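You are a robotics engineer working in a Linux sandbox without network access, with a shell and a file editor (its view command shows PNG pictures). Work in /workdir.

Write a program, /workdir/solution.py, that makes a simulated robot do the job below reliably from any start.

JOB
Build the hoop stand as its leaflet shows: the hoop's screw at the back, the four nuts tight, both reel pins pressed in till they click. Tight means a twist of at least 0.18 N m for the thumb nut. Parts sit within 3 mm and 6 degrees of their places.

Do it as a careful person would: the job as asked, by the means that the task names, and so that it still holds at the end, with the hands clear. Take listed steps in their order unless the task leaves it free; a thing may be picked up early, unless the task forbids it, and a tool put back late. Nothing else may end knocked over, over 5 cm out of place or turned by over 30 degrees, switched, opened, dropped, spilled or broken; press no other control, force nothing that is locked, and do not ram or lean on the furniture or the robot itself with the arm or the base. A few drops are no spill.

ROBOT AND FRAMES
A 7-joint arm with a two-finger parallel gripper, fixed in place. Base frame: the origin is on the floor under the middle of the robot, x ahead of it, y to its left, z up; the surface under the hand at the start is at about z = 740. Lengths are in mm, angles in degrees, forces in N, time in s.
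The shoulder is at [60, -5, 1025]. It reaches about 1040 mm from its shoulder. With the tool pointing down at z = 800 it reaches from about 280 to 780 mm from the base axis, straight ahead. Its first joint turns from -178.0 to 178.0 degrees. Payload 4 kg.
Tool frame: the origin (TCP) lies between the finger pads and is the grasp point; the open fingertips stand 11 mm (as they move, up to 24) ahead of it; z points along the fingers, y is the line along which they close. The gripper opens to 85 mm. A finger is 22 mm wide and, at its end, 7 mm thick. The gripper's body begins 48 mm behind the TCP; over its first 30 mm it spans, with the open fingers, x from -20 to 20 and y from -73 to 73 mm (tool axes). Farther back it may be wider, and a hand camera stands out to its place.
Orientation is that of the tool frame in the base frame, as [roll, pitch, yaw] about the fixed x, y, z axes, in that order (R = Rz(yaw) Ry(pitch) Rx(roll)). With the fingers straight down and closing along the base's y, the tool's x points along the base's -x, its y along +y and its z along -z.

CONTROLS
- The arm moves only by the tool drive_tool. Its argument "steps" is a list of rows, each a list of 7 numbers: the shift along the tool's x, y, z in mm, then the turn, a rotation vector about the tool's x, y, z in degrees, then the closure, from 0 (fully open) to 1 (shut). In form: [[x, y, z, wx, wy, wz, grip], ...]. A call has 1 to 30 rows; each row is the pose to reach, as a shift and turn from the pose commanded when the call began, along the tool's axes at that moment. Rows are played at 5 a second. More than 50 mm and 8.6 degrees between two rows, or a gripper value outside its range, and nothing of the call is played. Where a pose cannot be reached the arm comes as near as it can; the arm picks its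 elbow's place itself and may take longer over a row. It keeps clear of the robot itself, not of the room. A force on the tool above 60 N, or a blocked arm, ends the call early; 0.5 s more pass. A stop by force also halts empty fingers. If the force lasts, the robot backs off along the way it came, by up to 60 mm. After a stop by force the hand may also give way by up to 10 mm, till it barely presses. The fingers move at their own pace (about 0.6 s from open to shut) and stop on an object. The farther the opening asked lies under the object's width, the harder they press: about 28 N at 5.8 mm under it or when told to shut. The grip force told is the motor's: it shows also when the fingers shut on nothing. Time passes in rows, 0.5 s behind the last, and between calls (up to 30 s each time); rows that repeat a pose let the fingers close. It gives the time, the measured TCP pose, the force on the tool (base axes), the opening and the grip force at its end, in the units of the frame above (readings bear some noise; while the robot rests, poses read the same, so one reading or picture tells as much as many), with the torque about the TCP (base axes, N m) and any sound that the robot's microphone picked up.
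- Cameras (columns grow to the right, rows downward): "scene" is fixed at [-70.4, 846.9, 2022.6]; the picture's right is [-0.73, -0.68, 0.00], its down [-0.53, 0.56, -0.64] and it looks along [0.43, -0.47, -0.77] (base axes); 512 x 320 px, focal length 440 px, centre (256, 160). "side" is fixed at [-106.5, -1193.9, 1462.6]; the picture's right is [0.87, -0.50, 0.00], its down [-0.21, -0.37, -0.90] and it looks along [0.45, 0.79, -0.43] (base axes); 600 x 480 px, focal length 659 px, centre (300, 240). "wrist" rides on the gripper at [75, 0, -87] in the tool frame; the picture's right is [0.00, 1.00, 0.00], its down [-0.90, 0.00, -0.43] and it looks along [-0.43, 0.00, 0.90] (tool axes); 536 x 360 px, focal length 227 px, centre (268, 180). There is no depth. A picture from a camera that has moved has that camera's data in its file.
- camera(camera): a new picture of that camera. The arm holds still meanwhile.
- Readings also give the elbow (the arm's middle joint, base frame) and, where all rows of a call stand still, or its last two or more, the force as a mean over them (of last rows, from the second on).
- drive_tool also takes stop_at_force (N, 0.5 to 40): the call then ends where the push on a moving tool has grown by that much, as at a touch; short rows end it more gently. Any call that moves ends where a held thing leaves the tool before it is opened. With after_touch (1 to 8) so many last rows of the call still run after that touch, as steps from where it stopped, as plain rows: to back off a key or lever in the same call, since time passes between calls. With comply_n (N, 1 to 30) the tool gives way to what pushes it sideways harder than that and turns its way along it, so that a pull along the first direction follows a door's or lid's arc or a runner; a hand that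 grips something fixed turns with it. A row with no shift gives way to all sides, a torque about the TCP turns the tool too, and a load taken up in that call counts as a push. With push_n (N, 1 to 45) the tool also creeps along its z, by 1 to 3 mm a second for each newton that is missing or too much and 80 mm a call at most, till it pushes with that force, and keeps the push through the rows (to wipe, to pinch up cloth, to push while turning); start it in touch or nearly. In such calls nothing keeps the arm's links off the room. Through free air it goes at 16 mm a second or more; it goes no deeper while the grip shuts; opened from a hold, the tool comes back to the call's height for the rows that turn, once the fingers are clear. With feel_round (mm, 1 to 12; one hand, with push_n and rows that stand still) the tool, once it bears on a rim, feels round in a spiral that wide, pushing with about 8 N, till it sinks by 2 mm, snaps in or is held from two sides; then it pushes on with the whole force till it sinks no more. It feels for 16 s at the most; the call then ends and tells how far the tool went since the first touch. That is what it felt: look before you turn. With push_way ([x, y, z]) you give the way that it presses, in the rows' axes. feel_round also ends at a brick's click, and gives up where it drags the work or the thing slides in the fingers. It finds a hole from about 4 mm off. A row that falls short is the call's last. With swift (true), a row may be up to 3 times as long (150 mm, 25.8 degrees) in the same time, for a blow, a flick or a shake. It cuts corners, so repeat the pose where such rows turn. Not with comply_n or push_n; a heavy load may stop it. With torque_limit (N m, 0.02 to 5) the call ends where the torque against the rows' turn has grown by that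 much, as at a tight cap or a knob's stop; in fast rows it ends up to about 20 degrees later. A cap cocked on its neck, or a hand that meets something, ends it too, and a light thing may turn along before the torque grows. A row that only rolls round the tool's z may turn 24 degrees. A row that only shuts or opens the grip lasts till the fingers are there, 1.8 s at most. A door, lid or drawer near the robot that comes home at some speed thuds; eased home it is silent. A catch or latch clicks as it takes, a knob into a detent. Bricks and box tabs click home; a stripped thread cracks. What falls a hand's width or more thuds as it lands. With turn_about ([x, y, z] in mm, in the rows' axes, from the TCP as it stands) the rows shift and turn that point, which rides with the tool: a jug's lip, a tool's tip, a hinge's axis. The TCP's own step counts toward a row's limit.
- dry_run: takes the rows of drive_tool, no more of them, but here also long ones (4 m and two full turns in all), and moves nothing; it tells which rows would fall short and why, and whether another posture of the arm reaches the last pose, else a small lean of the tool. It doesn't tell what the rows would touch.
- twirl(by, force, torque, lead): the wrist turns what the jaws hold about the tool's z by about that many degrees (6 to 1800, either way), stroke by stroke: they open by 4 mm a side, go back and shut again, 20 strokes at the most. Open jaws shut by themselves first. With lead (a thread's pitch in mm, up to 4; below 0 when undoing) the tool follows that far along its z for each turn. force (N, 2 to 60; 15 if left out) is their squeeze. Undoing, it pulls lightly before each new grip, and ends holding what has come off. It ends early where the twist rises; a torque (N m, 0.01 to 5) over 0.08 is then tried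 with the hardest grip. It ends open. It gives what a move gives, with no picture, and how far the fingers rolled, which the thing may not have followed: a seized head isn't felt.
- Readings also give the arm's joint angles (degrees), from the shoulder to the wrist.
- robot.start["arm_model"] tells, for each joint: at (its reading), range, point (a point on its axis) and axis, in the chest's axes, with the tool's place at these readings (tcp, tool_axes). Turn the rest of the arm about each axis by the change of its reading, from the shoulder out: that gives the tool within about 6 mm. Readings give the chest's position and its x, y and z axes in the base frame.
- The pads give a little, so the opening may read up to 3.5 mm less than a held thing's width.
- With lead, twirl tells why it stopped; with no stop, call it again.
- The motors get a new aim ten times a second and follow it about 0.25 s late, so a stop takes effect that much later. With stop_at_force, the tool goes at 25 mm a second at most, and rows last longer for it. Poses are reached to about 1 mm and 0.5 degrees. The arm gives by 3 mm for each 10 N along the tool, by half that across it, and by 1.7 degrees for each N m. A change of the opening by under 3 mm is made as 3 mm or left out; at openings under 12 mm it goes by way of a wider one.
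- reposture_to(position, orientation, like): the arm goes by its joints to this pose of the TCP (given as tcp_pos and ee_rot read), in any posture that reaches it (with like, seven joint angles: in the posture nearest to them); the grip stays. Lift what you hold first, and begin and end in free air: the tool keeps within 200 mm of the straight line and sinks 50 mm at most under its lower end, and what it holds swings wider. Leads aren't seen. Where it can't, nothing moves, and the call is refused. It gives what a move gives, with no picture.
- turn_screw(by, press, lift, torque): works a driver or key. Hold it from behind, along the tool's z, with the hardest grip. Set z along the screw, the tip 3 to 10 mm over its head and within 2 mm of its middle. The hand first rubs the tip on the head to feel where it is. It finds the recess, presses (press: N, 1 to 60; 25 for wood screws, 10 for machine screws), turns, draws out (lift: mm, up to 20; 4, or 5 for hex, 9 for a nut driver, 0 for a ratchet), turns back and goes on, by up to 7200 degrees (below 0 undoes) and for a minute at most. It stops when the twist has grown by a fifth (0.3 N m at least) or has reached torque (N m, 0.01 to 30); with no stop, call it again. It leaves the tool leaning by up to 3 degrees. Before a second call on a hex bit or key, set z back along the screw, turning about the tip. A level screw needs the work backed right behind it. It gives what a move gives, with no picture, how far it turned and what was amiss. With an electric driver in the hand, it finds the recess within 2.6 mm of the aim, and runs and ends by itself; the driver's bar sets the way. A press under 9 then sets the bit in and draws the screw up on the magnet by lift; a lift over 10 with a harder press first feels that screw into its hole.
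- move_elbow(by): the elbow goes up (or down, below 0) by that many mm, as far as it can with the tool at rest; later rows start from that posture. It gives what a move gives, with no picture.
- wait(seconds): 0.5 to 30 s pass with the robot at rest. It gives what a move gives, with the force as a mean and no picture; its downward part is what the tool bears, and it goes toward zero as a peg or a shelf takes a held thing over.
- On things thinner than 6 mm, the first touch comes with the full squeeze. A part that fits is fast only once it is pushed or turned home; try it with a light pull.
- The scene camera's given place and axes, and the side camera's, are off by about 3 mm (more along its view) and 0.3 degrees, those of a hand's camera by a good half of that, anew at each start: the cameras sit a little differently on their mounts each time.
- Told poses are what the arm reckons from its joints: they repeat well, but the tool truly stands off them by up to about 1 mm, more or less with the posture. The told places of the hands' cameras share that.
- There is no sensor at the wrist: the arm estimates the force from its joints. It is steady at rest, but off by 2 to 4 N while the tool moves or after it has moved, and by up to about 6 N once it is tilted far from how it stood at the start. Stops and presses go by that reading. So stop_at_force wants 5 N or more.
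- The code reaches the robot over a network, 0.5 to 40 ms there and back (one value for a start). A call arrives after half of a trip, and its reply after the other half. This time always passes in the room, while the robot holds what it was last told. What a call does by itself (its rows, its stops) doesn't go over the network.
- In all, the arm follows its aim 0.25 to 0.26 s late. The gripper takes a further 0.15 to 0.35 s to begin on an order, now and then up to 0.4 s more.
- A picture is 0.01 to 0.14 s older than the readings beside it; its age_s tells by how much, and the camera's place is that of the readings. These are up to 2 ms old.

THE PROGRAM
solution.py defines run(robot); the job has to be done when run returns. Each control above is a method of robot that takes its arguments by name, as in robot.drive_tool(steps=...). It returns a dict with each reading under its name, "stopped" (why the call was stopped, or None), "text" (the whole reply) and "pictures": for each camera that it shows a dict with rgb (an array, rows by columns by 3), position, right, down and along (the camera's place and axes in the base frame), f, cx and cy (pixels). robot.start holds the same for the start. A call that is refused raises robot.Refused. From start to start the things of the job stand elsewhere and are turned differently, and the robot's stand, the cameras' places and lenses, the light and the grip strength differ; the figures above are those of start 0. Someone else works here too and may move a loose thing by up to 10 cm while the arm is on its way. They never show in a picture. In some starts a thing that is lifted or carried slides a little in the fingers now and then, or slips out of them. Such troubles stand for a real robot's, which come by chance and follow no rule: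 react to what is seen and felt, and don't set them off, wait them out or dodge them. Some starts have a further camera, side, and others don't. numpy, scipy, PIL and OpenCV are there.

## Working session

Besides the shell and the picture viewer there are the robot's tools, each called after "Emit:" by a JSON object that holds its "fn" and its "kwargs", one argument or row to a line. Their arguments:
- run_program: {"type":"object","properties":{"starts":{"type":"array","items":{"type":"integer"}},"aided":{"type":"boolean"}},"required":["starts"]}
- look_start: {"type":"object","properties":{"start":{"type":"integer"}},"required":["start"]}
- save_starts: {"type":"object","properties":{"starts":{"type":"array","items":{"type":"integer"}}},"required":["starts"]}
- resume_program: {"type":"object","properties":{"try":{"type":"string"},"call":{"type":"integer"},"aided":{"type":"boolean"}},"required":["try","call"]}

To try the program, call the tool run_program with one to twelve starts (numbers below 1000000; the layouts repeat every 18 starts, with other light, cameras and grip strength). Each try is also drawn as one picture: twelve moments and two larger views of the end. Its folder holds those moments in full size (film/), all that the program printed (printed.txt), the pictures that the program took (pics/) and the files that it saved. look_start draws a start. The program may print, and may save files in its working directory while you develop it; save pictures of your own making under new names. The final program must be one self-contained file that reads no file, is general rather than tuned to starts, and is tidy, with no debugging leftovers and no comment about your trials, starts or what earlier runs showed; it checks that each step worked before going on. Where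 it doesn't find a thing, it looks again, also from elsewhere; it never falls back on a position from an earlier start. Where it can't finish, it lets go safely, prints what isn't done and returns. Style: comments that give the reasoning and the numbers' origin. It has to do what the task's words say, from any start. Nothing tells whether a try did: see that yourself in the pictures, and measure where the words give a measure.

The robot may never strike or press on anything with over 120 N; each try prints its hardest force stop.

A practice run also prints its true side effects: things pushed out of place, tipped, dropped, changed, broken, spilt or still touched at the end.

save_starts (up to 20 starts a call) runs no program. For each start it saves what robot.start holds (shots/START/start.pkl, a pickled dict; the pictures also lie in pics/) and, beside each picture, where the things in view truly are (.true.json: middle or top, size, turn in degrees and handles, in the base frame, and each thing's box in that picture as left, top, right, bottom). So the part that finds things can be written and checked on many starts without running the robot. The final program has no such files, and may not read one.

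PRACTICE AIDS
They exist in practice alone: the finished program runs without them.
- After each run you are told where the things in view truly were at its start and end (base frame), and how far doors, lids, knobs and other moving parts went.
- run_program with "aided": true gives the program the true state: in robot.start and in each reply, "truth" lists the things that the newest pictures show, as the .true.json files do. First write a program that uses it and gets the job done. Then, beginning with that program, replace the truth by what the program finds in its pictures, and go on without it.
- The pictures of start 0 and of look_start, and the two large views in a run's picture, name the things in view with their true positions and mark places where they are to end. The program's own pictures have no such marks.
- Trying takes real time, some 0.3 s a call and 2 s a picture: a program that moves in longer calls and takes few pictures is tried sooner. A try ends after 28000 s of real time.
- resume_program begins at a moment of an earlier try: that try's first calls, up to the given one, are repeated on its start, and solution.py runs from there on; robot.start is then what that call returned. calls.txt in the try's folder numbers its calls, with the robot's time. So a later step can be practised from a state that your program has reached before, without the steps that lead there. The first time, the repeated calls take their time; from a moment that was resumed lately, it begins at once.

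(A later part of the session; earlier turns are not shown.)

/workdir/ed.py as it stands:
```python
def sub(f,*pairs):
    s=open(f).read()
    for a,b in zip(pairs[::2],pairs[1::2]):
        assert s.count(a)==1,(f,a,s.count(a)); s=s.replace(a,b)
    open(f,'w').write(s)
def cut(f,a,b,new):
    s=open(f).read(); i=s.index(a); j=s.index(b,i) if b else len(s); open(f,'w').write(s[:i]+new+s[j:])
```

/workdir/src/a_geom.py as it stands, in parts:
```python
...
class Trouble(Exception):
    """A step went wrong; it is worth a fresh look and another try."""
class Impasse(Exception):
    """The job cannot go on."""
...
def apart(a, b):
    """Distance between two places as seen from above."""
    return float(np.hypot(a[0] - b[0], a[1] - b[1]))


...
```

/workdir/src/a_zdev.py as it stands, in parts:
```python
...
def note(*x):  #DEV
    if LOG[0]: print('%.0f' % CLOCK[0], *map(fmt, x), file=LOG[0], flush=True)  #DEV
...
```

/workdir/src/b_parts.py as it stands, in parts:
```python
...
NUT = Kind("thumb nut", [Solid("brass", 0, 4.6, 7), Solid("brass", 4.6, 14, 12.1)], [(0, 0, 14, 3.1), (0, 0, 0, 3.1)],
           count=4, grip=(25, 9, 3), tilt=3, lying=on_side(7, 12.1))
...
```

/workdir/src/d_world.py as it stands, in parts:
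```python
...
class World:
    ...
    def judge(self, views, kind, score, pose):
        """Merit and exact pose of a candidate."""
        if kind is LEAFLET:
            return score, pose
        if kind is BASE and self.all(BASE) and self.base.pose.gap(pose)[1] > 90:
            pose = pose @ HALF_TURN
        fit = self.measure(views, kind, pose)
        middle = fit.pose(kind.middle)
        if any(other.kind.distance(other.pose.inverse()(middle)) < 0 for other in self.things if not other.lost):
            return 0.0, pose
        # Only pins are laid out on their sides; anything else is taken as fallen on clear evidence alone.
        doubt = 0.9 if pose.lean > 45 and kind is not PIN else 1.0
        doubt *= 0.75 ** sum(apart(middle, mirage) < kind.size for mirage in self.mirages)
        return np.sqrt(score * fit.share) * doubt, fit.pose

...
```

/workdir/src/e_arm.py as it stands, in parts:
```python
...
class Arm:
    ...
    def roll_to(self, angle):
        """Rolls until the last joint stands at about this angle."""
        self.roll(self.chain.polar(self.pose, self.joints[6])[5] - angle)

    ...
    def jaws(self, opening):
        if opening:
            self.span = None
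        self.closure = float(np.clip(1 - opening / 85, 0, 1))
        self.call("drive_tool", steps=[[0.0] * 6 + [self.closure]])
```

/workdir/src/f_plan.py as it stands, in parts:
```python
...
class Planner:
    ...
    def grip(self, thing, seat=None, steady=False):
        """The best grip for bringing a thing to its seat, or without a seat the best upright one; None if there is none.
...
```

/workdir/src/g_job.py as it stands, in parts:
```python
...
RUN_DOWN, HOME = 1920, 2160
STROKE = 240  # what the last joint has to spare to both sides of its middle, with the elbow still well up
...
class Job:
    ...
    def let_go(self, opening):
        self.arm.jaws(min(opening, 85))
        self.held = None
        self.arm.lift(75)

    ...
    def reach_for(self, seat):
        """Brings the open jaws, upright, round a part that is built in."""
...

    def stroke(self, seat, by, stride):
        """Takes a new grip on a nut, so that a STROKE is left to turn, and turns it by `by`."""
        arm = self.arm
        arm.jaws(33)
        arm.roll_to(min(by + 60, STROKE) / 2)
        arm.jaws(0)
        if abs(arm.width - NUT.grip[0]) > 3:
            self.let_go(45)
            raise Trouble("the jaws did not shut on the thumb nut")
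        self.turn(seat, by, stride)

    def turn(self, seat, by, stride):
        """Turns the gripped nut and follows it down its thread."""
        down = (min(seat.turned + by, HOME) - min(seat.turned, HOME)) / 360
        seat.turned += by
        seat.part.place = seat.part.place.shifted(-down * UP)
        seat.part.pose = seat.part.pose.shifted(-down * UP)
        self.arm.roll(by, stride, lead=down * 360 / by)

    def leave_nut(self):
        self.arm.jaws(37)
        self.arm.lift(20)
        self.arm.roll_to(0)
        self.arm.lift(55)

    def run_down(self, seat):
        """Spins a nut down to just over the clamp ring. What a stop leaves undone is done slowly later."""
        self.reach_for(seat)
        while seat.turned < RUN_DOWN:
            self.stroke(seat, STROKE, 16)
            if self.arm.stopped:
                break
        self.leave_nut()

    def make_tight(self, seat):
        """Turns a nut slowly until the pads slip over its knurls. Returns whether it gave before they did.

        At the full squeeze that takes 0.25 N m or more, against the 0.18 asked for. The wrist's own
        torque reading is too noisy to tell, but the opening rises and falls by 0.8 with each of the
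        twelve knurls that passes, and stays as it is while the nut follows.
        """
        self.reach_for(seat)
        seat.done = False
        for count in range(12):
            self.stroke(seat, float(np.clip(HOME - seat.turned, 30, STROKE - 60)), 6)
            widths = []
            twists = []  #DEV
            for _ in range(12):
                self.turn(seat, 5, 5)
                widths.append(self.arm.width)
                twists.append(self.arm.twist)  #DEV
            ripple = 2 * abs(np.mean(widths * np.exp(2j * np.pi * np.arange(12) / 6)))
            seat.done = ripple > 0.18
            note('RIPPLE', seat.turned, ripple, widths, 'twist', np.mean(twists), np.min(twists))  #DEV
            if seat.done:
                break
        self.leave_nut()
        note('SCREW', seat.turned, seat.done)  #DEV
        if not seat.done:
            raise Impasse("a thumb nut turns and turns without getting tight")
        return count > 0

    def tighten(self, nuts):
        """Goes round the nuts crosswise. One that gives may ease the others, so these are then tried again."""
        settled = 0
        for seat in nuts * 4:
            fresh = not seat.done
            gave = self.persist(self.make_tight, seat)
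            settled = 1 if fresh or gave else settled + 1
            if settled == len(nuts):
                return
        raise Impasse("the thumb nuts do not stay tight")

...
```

```bash
cd /workdir; cat mock.py; cat mock2.py; cat lk.py; cat pins2.py
```

```text
from dev import *
import sys
class Refused(Exception): pass
class Mock:
    Refused=Refused
    def __init__(s,l):
        s.start=pickle.load(open(f'shots/{l}/start.pkl','rb')); s.ch=Chain(s.start)
        s.pose=Pose(s.start['tcp_pos'],Rotation.from_euler('xyz',s.start['ee_rot'],degrees=True).as_matrix()); s.w=85; s.t=0; s.j7=s.start['joint angles'][6]; s.job=None; s.turn={}
    def reply(s,stopped=None,**kw):
        s.j7=s.ch.polar(s.pose,s.j7)[5]
        return dict(time=s.t,tcp_pos=np.round(s.pose.p,1).tolist(),ee_rot=Rotation.from_matrix(s.pose.R).as_euler('xyz',degrees=True).round(1).tolist(),wrist_force=0,moment=[0,0,0],grip_width=s.w,stopped=stopped,**{'joint angles':[0]*6+[round(s.j7)]},**kw)
    def drive_tool(s,steps,stop_at_force=None):
        p0=s.pose; heard=None
        for r in steps:
            P=p0.stepped(np.array(r[:6])); d,a=s.pose.gap(P); assert d<=50 and a<=(24 if r[3]==r[4]==0 else 8.6),(d,a); s.pose=P; s.t+=.2
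            s.j7=s.ch.polar(s.pose,s.j7)[5]
            if abs(s.j7)>176: print('j7!',s.j7)
        s.t+=.5
        if stop_at_force and s.job.held: s.pose=s.pose.shifted((2+.35*stop_at_force)*UP); heard='snap'
        g=steps[-1][6]
        if g<1: s.w=85*(1-g)
        elif not s.job.held:
            s.w=LAST[0].width; k=tuple(np.round(s.pose.p[:2]/20)); t=s.turn[k]=s.turn.get(k,0)+steps[-1][5]
            if t>2200: s.w=25.2*np.cos(np.radians(wrap(t,30)))
        return s.reply(heard=heard)
    def wait(s,seconds): s.t+=seconds; return s.reply()
    def twirl(s,by,lead,torque):
        k=tuple(np.round(s.pose.p[:2]/20)); t=s.turn.get(k,0); d=min(by,2050-t); s.turn[k]=t+d; s.t+=d/13+10
        return s.reply('the torque asked for' if d<by else None,**{'fingers rolled':d})
    def reposture_to(s,**k): return s.reply()
LAST=[None]
def go(l):
    r=Mock(l); job=r.job=Job(r); D=pickle.load(open(f'v/world{l}.pkl','rb')); K={k.name:k for k in KINDS}
    W=World.__new__(World); W.corner,W.size,W.table=D[-1]; W.mirages=[]; W.things=[Thing(K[n],Pose(p,R)) for n,p,R in D[:-1]]
    job.world=W; job.planner=Planner(job.arm,W); job.front=bearing(W.centre-job.arm.chain.foot[:2])
    job.survey=lambda:None; job.look=lambda t=None:None; job.gauge=job.confirm=lambda v:None
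    ap=job.approach; out=[]
    def approach(thing,grip,seat=None):
        g=LAST[0]=ap(thing,grip,seat)
        c=crowding(W,g.pose,g.opening)
        if thing.place is None and (g.tilt>10 or c>.5 or g.slant>12 or not seat): out.append('%s t%d s%d w%d o%d c%.1f'%(thing.kind.name.split()[0 if thing.kind is not PIN else 1],g.tilt,g.slant,g.width,g.opening,c))
        return g
    job.approach=approach; pd=job.put_down
    def put_down(): out.append('PARK'); pd()
    job.put_down=put_down; t0=time.time()
    try: job.build(); job.withdraw()
    except Impasse as e: print('IMPASSE',e)
    print(l,'%.0fs robot, %.0fs cpu'%(r.t,time.time()-t0),'; '.join(out),flush=True)
if __name__=='__main__':
    L=[int(a) for a in sys.argv[1:]]; LOG[0]=open('/tmp/mock%d.log'%L[0],'w')
    for l in L: go(l)
def mk(l):
    r=Mock(l); job=r.job=Job(r); D=pickle.load(open(f'v/world{l}.pkl','rb')); K={k.name:k for k in KINDS}
    W=World.__new__(World); W.corner,W.size,W.table=D[-1]; W.things=[Thing(K[n],Pose(p,R)) for n,p,R in D[:-1]]
    return W,Planner(job.arm,W)
from mock import *
import mock
def go(l,name,how,seed):
    rng=np.random.default_rng(seed)
    r=Mock(l); job=r.job=Job(r); D=pickle.load(open(f'v/world{l}.pkl','rb')); K={k.name:k for k in KINDS}
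    W=World.__new__(World); W.corner,W.size,W.table=D[-1]; W.mirages=[]; W.things=[Thing(K[n],Pose(p,R)) for n,p,R in D[:-1]]
    job.world=W; job.planner=Planner(job.arm,W); job.front=bearing(W.centre-job.arm.chain.foot[:2])
    kind=K[name]; t=W.all(kind)[0]; W.things=[x for x in W.things if x.kind is not kind]
    cells=np.argwhere(cv2.erode(W.table,np.ones((15,15),np.uint8)))
    while True:
        c=cells[rng.integers(len(cells))][::-1]*STEP+W.corner
        P=Pose.flat(*c,TABLE,rng.uniform(0,360))@(kind.lying if how=='l' else kind.inverted)
        near=min((d.min() for d in W.distances(P(kind.points))),default=99)
        if 0<near<40 and 330<apart(c,job.arm.chain.foot)<800: break
    t.pose=P; W.things.append(t)
    job.look=lambda t=None:None; job.gauge=job.confirm=lambda v:None; job.find=lambda k:W.all(k)
    ap=job.approach; out=[]
    def approach(thing,grip,seat=None):
        g=LAST[0]=ap(thing,grip,seat); out.append('%s t%d s%d w%d'%(thing.kind.name[:5],g.tilt,g.slant,g.width)); return g
    job.approach=approach; t0=time.time()
    seat=[s for s in job.seats if s.kind is kind][0]
    import io,contextlib
    with contextlib.redirect_stdout(io.StringIO()) as o:
        try: job.persist(job.fill,seat); res='ok'
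        except Impasse as e: res='FAIL'
    print(l,name,how,'r%d near%d'%(apart(c,job.arm.chain.foot),near),res,'%.0fs'%r.t,'%.0fcpu'%(time.time()-t0),'; '.join(out[:7]),set(o.getvalue().replace('Trying again: ','').split('\n'))-{''} or '',flush=True)
LOG[0]=None
for i in range(int(sys.argv[3])): go([0,1,2,3,4,5,6,7,8,9,10,11,12,13,14,17][i%16],sys.argv[1],sys.argv[2],i)
# lk.py run n n n : pictures with model overlay
import sys
from dev import *
def state(run,n):
    S=pickle.load(open(run+'/snaps.pkl','rb'))[n]; K={k.name:k for k in KINDS}
    f=sorted(glob.glob(run+'/pics/*_wrist.json'),key=lambda x:int(os.path.basename(x).split('_')[0])); f=[x for x in f if not os.path.basename(x).startswith('000')][n-1]
    v=View(pic(run,int(os.path.basename(f).split('_')[0])),S['w'],bool(S['held'])); v.camera=v.told.stepped(S['mount']); v.sort_colours(S['mat'])
    return v,S,[(K[k],Pose(p,R)) for k,p,R,lost,placed in S['things']]
if __name__=='__main__':
    ims=[]
    for a in sys.argv[1:]:
        if not a.isdigit(): run=glob.glob('runs/'+a)[0]; continue
        v,S,T=state(run,int(a)); T=[(k,p) for k,p in T if k is not LEAFLET and np.linalg.norm(p.p-v.camera.p)<330]
        im=draw(v,T,sc=1.5,lenient=True); cv2.putText(im,a,(5,20),0,.7,(255,255,0),2); ims.append(im)
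    tile(ims,2)
from lk import *
import re,sys
LOG[0]=None; OUT=[]
for run in sorted(glob.glob('runs/024_*')+glob.glob('runs/028_*')):
    if not os.path.exists(run+'/snaps.pkl'): continue
    SS=pickle.load(open(run+'/snaps.pkl','rb')); step=-1; pr=[]
    for l in open(run+'/log.txt'):
        w=l.split()
        if len(w)<3: continue
        if w[1]=='STEP':
            step=int(w[2])
            if step==11: n0=n
        nums=lambda s:np.array([float(x) for x in re.findall(r'-?[\d.]+',s)])
        if w[1]=='look': n=int(w[2])
        if step not in (11,12): continue
        if w[1]=='probe': pr=nums(l.split('probe')[1])
        if w[1]=='pressed':
            v,S,T=state(run,n); R=S['tcp'][1]; f=R[:2,2]/np.linalg.norm(R[:2,2]); s=np.array([-f[1],f[0]])
            if -R[2,2]>.9: continue
            base=lambda n:[Pose(p,R) for k,p,R,_,_ in SS[n]['things'] if k=='base'][0]
            H=np.r_[(BACK_HOLE,MIDDLE_HOLE)[step-11],22]; actual=base(n+1)(H)[:2]+pr[1:]
            B0=base(n0+1)  # last estimate from upright views
            row=[base(n+1),B0]+[fit_edges([v],BASE,B0,lw,(3,2,1.5)).pose for lw in ([1.5,1.5,0,0,0,1.5],[1.5,1.5,2,0,0,1.5],[.7,.7,2,.3,.3,.3],[1,1,2,.3,.3,.5])]
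            row=np.array([[(P(H)[:2]-actual)@f,(P(H)[:2]-actual)@s] for P in row]); OUT.append(row); print(run[-3:],step,*row.round(1))
print('mean',*np.mean(OUT,0)); print('std ',*np.std(OUT,0))
```

```bash
cd /workdir; ls runs/028_start221; cat runs/028_start221/printed.txt; ls *.py *.md *.txt 2>/dev/null; grep -E "^\d*[0-9]+ +\. " runs/028_start221/log.txt | awk '$1>=790 && $1<=842' | cut -c1-170 | head -60
```

```text
calls.txt
film
film.png
log.txt
pics
printed.txt
snaps.pkl
solution.py
The hoop stand is built.
cf.py
dev.py
ed.py
elib.py
hl.py
lk.py
lk2.py
mock.py
mock2.py
mont.py
nutfit.py
p1.py
p2.py
p3.py
p4.py
p5.py
pins.py
pins2.py
solution.py
t1.py
t2.py
t3.py
tools_common.py
793       . 493 drive 30  [403.4, 230.0, 878.5] [179.8, 0.0, -26.5] F [2.1, 1.3, 2.2] w 24.50 j3,7 -4.60 -62.90   
794       . 494 drive 1  [403.4, 230.0, 878.5] [179.8, 0.0, -31.4] F [1.2, 1.0, 0.9] w 24.50 j3,7 -3.30 -67.10   
794       . 495 drive 1  [403.4, 230.0, 878.5] [179.8, 0.0, -36.3] F [0.1, 0.6, 1.9] w 24.50 j3,7 -2.00 -71.20   
795       . 496 drive 1  [403.4, 230.0, 878.5] [179.8, 0.0, -41.2] F [0.2, 0.8, 2.6] w 24.50 j3,7 -0.60 -75.30   
796       . 497 drive 1  [403.4, 230.0, 878.5] [179.8, 0.0, -46.3] F [1.1, 1.8, 1.9] w 24.50 j3,7 0.70 -79.50   
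797       . 498 drive 1  [403.4, 230.0, 878.5] [179.8, 0.0, -51.2] F [1.2, 0.8, 1.2] w 24.50 j3,7 2.00 -83.70   
797       . 499 drive 1  [403.4, 230.0, 878.4] [179.8, 0.0, -56.3] F [1.3, 2.6, 1.3] w 24.50 j3,7 3.40 -87.90   
798       . 500 drive 1  [403.5, 230.0, 878.4] [179.8, 0.0, -61.1] F [1.9, 2.0, 1.9] w 24.50 j3,7 4.60 -92.00   
799       . 501 drive 1  [403.5, 230.0, 878.4] [179.8, 0.0, -66.4] F [1.1, 0.3, 0.9] w 24.50 j3,7 6.00 -96.40   
800       . 502 drive 1  [403.5, 230.0, 878.4] [179.8, 0.0, -71.3] F [0.7, 0.9, 2.2] w 24.50 j3,7 7.40 -100.50   
800       . 503 drive 1  [403.5, 230.0, 878.4] [179.8, 0.0, -76.4] F [1.0, 0.9, 1.9] w 24.50 j3,7 8.70 -104.80   
802       . 504 drive 1  [403.5, 230.0, 878.4] [179.8, 0.0, -81.1] F [2.9, 2.0, 1.2] w 24.50 j3,7 10.00 -108.70   
803       . 505 drive 1  [403.5, 230.2, 878.7] [179.7, 0.0, -86.4] F [2.0, 0.5, 0.3] w 24.50 j3,7 11.40 -113.10   
805       . 506 drive 1  [403.5, 230.1, 879.0] [179.6, 0.0, -86.4] F [0.9, 0.8, 2.2] w 33.70 j3,7 11.40 -113.10   
808       . 507 drive 11  [403.1, 229.7, 878.4] [-179.8, -0.1, 79.2] F [0.5, 1.5, 1.5] w 33.70 j3,7 -46.40 16.50   
809       . 508 drive 1  [403.2, 229.7, 878.6] [-179.8, -0.2, 78.8] F [1.5, 1.5, 2.2] w 25.20 j3,7 -46.30 16.20   
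811       . 509 drive 5  [402.9, 229.8, 878.5] [-179.8, -0.2, 49.1] F [0.1, 1.7, 1.8] w 25.20 j3,7 -39.30 -8.80   
811       . 510 drive 1  [402.9, 229.8, 878.5] [-179.9, -0.2, 44.1] F [-0.5, 1.2, 1.3] w 25.20 j3,7 -37.80 -12.80   
812       . 511 drive 1  [402.9, 229.9, 878.4] [-179.9, -0.2, 38.9] F [0.3, 2.5, 1.8] w 25.20 j3,7 -36.30 -17.00   
813       . 512 drive 1  [402.8, 230.0, 878.6] [-179.9, -0.2, 34.2] F [1.4, 0.9, 1.9] w 25.20 j3,7 -34.90 -20.90   
814       . 513 drive 1  [402.8, 230.0, 878.6] [-179.9, -0.2, 29.2] F [0.9, 0.8, 1.3] w 25.20 j3,7 -33.50 -25.00   
814       . 514 drive 1  [402.8, 230.1, 878.6] [-179.9, -0.2, 24.3] F [0.9, 0.5, 2.2] w 25.20 j3,7 -32.10 -28.90   
815       . 515 drive 1  [402.8, 230.1, 878.6] [-179.8, -0.2, 19.2] F [0.5, 0.1, 2.5] w 25.20 j3,7 -30.60 -33.00   
816       . 516 drive 1  [403.0, 230.2, 878.6] [-179.8, 0.3, 14.0] F [0.6, 2.4, 1.2] w 25.20 j3,7 -29.20 -37.00   
817       . 517 drive 1  [403.0, 230.3, 878.6] [180.0, 0.3, 9.0] F [-2.1, 1.7, 0.0] w 24.80 j3,7 -27.60 -41.20   
818       . 518 drive 1  [403.6, 230.3, 878.4] [-179.9, -0.2, 4.1] F [1.3, 0.9, -2.8] w 24.50 j3,7 -26.20 -45.40   
819       . 519 drive 1  [403.7, 230.2, 878.5] [-179.9, -0.1, -0.9] F [0.7, 1.4, -1.2] w 24.50 j3,7 -24.80 -49.40   
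820       . 520 drive 1  [403.7, 230.2, 878.5] [-179.9, -0.1, -5.9] F [1.2, 0.8, -2.6] w 24.50 j3,7 -23.30 -53.50   
820       . 521 drive 1  [403.8, 230.1, 878.5] [-179.8, -0.1, -10.6] F [-0.3, 1.3, 2.0] w 24.80 j3,7 -22.00 -57.30   
822       . 522 drive 1  [404.0, 230.2, 878.7] [-179.9, -0.1, -11.1] F [-0.1, 2.3, 1.0] w 32.80 j3,7 -21.90 -57.70   
824       . 523 drive 6  [404.1, 229.9, 878.9] [179.7, -0.1, 78.7] F [-0.8, 1.7, 1.7] w 32.80 j3,7 -48.90 13.90   
825       . 524 drive 1  [403.2, 230.1, 878.9] [179.9, -0.1, 78.8] F [-2.6, 2.3, 2.4] w 24.80 j3,7 -49.00 13.90   
827       . 525 drive 5  [403.3, 230.3, 878.8] [-179.9, -0.1, 49.2] F [0.5, 1.5, 2.8] w 24.80 j3,7 -40.50 -9.60   
828       . 526 drive 1  [403.3, 230.2, 878.7] [-179.9, -0.1, 44.2] F [0.3, 0.6, 2.1] w 25.20 j3,7 -39.10 -13.50   
828       . 527 drive 1  [403.5, 230.4, 878.7] [-179.9, -0.2, 39.0] F [0.5, 0.1, 1.3] w 25.20 j3,7 -37.60 -17.70   
829       . 528 drive 1  [403.5, 230.4, 878.6] [-179.8, -0.2, 33.8] F [0.7, 1.1, 1.4] w 25.20 j3,7 -36.10 -21.90   
830       . 529 drive 1  [403.6, 230.4, 878.6] [-179.8, -0.1, 28.9] F [0.5, 2.5, 2.2] w 24.80 j3,7 -34.70 -25.80   
830       . 530 drive 1  [403.5, 230.3, 878.6] [-179.8, -0.1, 24.2] F [1.6, 0.6, 0.6] w 24.50 j3,7 -33.30 -29.60   
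831       . 531 drive 1  [403.6, 230.3, 878.6] [-179.8, -0.1, 19.4] F [1.8, 0.2, 2.2] w 24.80 j3,7 -31.90 -33.50   
832       . 532 drive 1  [403.6, 230.3, 878.5] [-179.9, 0.1, 14.2] F [0.2, 0.7, 1.4] w 25.20 j3,7 -30.30 -37.70   
833       . 533 drive 1  [403.6, 230.3, 878.5] [-179.9, 0.1, 8.9] F [0.1, 1.0, 0.8] w 25.20 j3,7 -30.10 -42.80   
833       . 534 drive 1  [403.7, 230.2, 878.5] [-179.8, 0.2, 4.1] F [0.0, 1.3, 2.5] w 25.20 j3,7 -28.70 -46.60   
834       . 535 drive 1  [403.9, 230.2, 878.5] [-179.8, 0.1, -1.3] F [1.1, 1.4, 1.3] w 24.80 j3,7 -27.20 -51.00   
835       . 536 drive 1  [403.8, 230.1, 878.4] [-179.8, 0.1, -5.9] F [0.2, 1.4, 1.0] w 24.50 j3,7 -25.90 -54.70   
836       . 537 drive 1  [403.9, 230.1, 878.4] [-179.8, 0.1, -10.6] F [0.7, 1.6, 2.3] w 24.80 j3,7 -24.50 -58.60   
837       . 538 drive 1  [403.9, 230.1, 878.5] [-179.8, 0.1, -11.2] F [0.5, 1.7, 1.8] w 36.70 j3,7 -24.30 -59.10   
837       . 539 drive 1  [404.0, 229.8, 899.4] [-179.8, 0.0, -11.2] F [-0.8, 1.0, 1.3] w 36.70 j3,7 -25.00 -58.00   
839       . 540 drive 3  [403.7, 230.2, 899.0] [-180.0, 0.0, 33.7] F [-0.1, 1.0, 1.0] w 36.70 j3,7 -43.10 -24.50   
840       . 541 drive 2  [403.7, 230.0, 953.9] [-180.0, -0.1, 33.7] F [0.4, 2.2, 0.4] w 36.70 j3,7 -45.60 -20.40   
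841       . 542 drive 1  [403.9, 230.5, 954.4] [-180.0, 0.0, 33.7] F [0.8, 1.9, 0.3] w 44.90 j3,7 -45.50 -20.40   
842       . 543 move_ 0 {'by': 200} [403.7, 230.5, 954.4] [-180.0, 0.0, 33.7] F [0.9, 0.0, 1.1] w 44.90 j3,7 -18.00 -7.20   grep: warning: stray \ before d
```

```bash
cd /workdir; python - <<'P'
import glob,re,numpy as np,collections
C=collections.Counter()
for f in sorted(glob.glob('runs/028_*/log.txt')):
    for l in open(f):
        if 'RIPPLE' in l:
            w=np.array(eval(l[l.index('['):l.index(']')+1])); t=float(l.split()[2])
            s=np.sign(np.diff(w)); k=np.flatnonzero(s); n=np.count_nonzero(np.diff(s[k]))+(len(k)>0)
            C[(t==2160,n)]+=1
            if t==2160 and n>=2 or n>4: print(f[10:18],t,w,l.split('twist')[1].strip())
print(sorted(C.items()))
P
```

```text
[((False, np.int64(0)), 10), ((False, np.int64(1)), 9), ((False, np.int64(2)), 8), ((False, np.int64(3)), 73), ((False, np.int64(4)), 63), ((True, np.int64(0)), 33), ((True, np.int64(1)), 9)]
```

```bash
cd /workdir; cat > p6.py <<'P'
from ed import *
G='src/g_job.py'
cut(G,'    def stroke(self, seat, by, stride):','    def turn(self, seat','''    def regrip(self):
        """Takes a new grip on a nut, so that a STROKE is left to turn."""
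        arm = self.arm
        arm.jaws(33)
        arm.roll_to(STROKE / 2)
        arm.jaws(0)
        if abs(arm.width - NUT.grip[0]) > 3:
            self.let_go(45)
            raise Trouble("the jaws did not shut on the thumb nut")

''')
sub(G,'''            self.stroke(seat, STROKE, 16)
''','''            self.regrip()
            self.turn(seat, STROKE, 16)
''')
cut(G,'    def make_tight(self, seat):','    def tighten(self','''    def turn_till_slip(self, seat):
        """One slow stroke, which ends early when the pads have slipped over two of the nut's twelve knurls.

        At the full squeeze that takes 0.25 N m or more, against the 0.18 asked for. The wrist's own
        torque reading is too noisy to tell, but the opening rises and falls with each knurl that
        passes, and stays as it is while the nut follows. Returns about how far the nut followed.
        """
        self.regrip()
        widths = [self.arm.width]
        twists = []  #DEV
        while 5 * len(widths) <= STROKE and not seat.done:
            self.turn(seat, 5, 5)
            widths.append(self.arm.width)
            twists.append(round(self.arm.twist, 2))  #DEV
            ways = np.sign(np.diff(widths))
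            seat.done = np.count_nonzero(np.diff(ways[ways != 0])) >= 3
        note('RIPPLE', seat.turned, widths, 'twist', twists)  #DEV
        return 5 * max(len(widths) - 1 - 14 * seat.done, 0)  # the two knurls take up to 14 steps

    def make_tight(self, seat):
        """Turns a nut until it is tight. Returns whether it gave by more than a knurl."""
        self.reach_for(seat)
        seat.done, followed = False, 0
        while seat.turned < HOME:
            self.regrip()
            self.turn(seat, min(HOME - seat.turned, STROKE), 6)
        while not seat.done and followed < 1440:
            followed += self.turn_till_slip(seat)
        self.leave_nut()
        note('SCREW', seat.turned, seat.done, followed)  #DEV
        if not seat.done:
            raise Impasse("a thumb nut turns and turns without getting tight")
        return followed > 30

''')
D='src/d_world.py'
sub(D,"apart(middle, mirage) < kind.size for","apart(middle, mirage) < 12 for")
P
python p6.py; sed -n 1,60p dev.py; grep -n -E "gauge|slid|look" runs/028_start230/log.txt | sed -n 1,200p | grep -B3 -A12 "clamp ring firm 0.0" | cut -c1-150 | head -40
```

```text
import glob,pickle,os,json,time,numpy as np,cv2
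for f in sorted(glob.glob('/workdir/src/*.py')): exec(compile(open(f).read(),f,'exec'),globals())
from tools_common import load,truth,save,lp
np.set_printoptions(precision=2,suppress=True,linewidth=200)
def pic(run,n):
    P=json.load(open(f'{run}/pics/{n:03d}_wrist.json')); P['rgb']=cv2.imread(f'{run}/pics/{n:03d}_wrist.png')[...,::-1].copy(); return P
PAL={'mat':(0,110,60),'cream':(255,255,220),'wood':(170,100,40),'teal':(0,200,220),'green':(0,255,0),'purple':(200,0,255),'red':(255,0,0),'brass':(255,220,0)}
def labels(v):
    im=np.zeros(v.rgb.shape,np.uint8)
    for k,c in PAL.items(): im[v.colour(k)>0]=c
    im[v.clear==0]//=2
    return im
def draw(v,items,sc=3,window=1.5,lenient=False,crop=None):
    im=cv2.resize(np.clip(v.rgb*(.6+.6*v.clear[...,None]),0,255).astype(np.uint8),None,fx=sc,fy=sc,interpolation=cv2.INTER_CUBIC)
    for kind,pose in items:
        pts,n,px,f=find_edges(v,v.camera,kind,pose,window,lenient)
        if not len(pts): continue
        for a,b,ok in zip(v.project(pose(pts)),px,f):
            good=ok and np.linalg.norm(a-b)<.8
            cv2.circle(im,tuple(np.round(((a+.5)*sc-.5)*16).astype(int).tolist()),16,(0,255,0) if good else (255,0,0),-1,cv2.LINE_AA,4)
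    if crop:
        c=v.project(items[0][1](items[0][0].middle))*sc; im=cv2.getRectSubPix(im,(crop,crop),tuple(map(float,c)))
    return im
def tile(ims,c,path='/workdir/v/a.png'):
    H=max(i.shape[0] for i in ims);W=max(i.shape[1] for i in ims)
    ims=[cv2.copyMakeBorder(np.ascontiguousarray(i),0,H-i.shape[0],0,W-i.shape[1],0) for i in ims]
    while len(ims)%c: ims.append(ims[0]*0)
    save(path,np.vstack([np.hstack(ims[i:i+c]) for i in range(0,len(ims),c)]))
SURVEYS={int(d.split('start')[1])%18:d for d in sorted(glob.glob('/workdir/runs/02[12]_start*')) if os.path.exists(d+'/c3.pkl')}
def survey(l): return [lp(f'{SURVEYS[l]}/{n}.pkl')['P'] for n in [f's{i}' for i in range(8)]+[f'c{i}' for i in range(4)] if os.path.exists(f'{SURVEYS[l]}/{n}.pkl')]
243:277 look 31 [419.20 305.50 931.70]
262:309 look 36 [401.60 714.20 831.00]
274:321 look 37 [516.10 295.20 914.20]
276:321   gauge clamp ring firm 0.09 26 [0.26 -0.63 -0.16 -0.14 -0.23 0.07]
277:321   slid 0.24 59 [-7.90 0.51 0.62 0.38 7.38 -1.06]
339:364 look 38 [518.20 295.40 913.20]
341:364   gauge clamp ring firm 0.08 22 [-0.38 -0.30 -0.34 -0.17 -0.02 0.21]
342:364   slid 0.28 67 [-8.81 -0.44 0.05 0.25 3.60 -0.75]
453:440 look 39 [333.70 477.70 794.60]
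455:440   gauge clamp ring firm 0.07 20 [-0.47 0.51 -0.08 0.03 0.04 0.03]
456:440   slid 0.22 57 [-6.78 1.42 -1.04 0.17 7.56 -0.24]
471:453 look 40 [214.30 533.40 832.30]
478:456 look 41 [331.30 467.50 830.40]
488:466 look 42 [509.10 285.60 909.20]
490:466   gauge clamp ring firm 0.90 200 [0.16 -1.28 0.50 0.08 0.06 -0.57]
493:469 look 43 [507.70 287.60 909.00]
495:469   gauge clamp ring firm 0.86 191 [0.34 -0.98 0.65 0.12 0.07 -0.65]
506:478 look 44 [507.20 287.60 944.30]
514:484 look 45 [372.00 199.40 831.90]
524:493 look 46 [553.70 349.00 910.10]
526:493   gauge thumb nut firm 0.93 41 [-1.07 0.11 0.12 0.01 0.05 -0.00]
538:503 look 47 [553.50 349.90 959.30]
```

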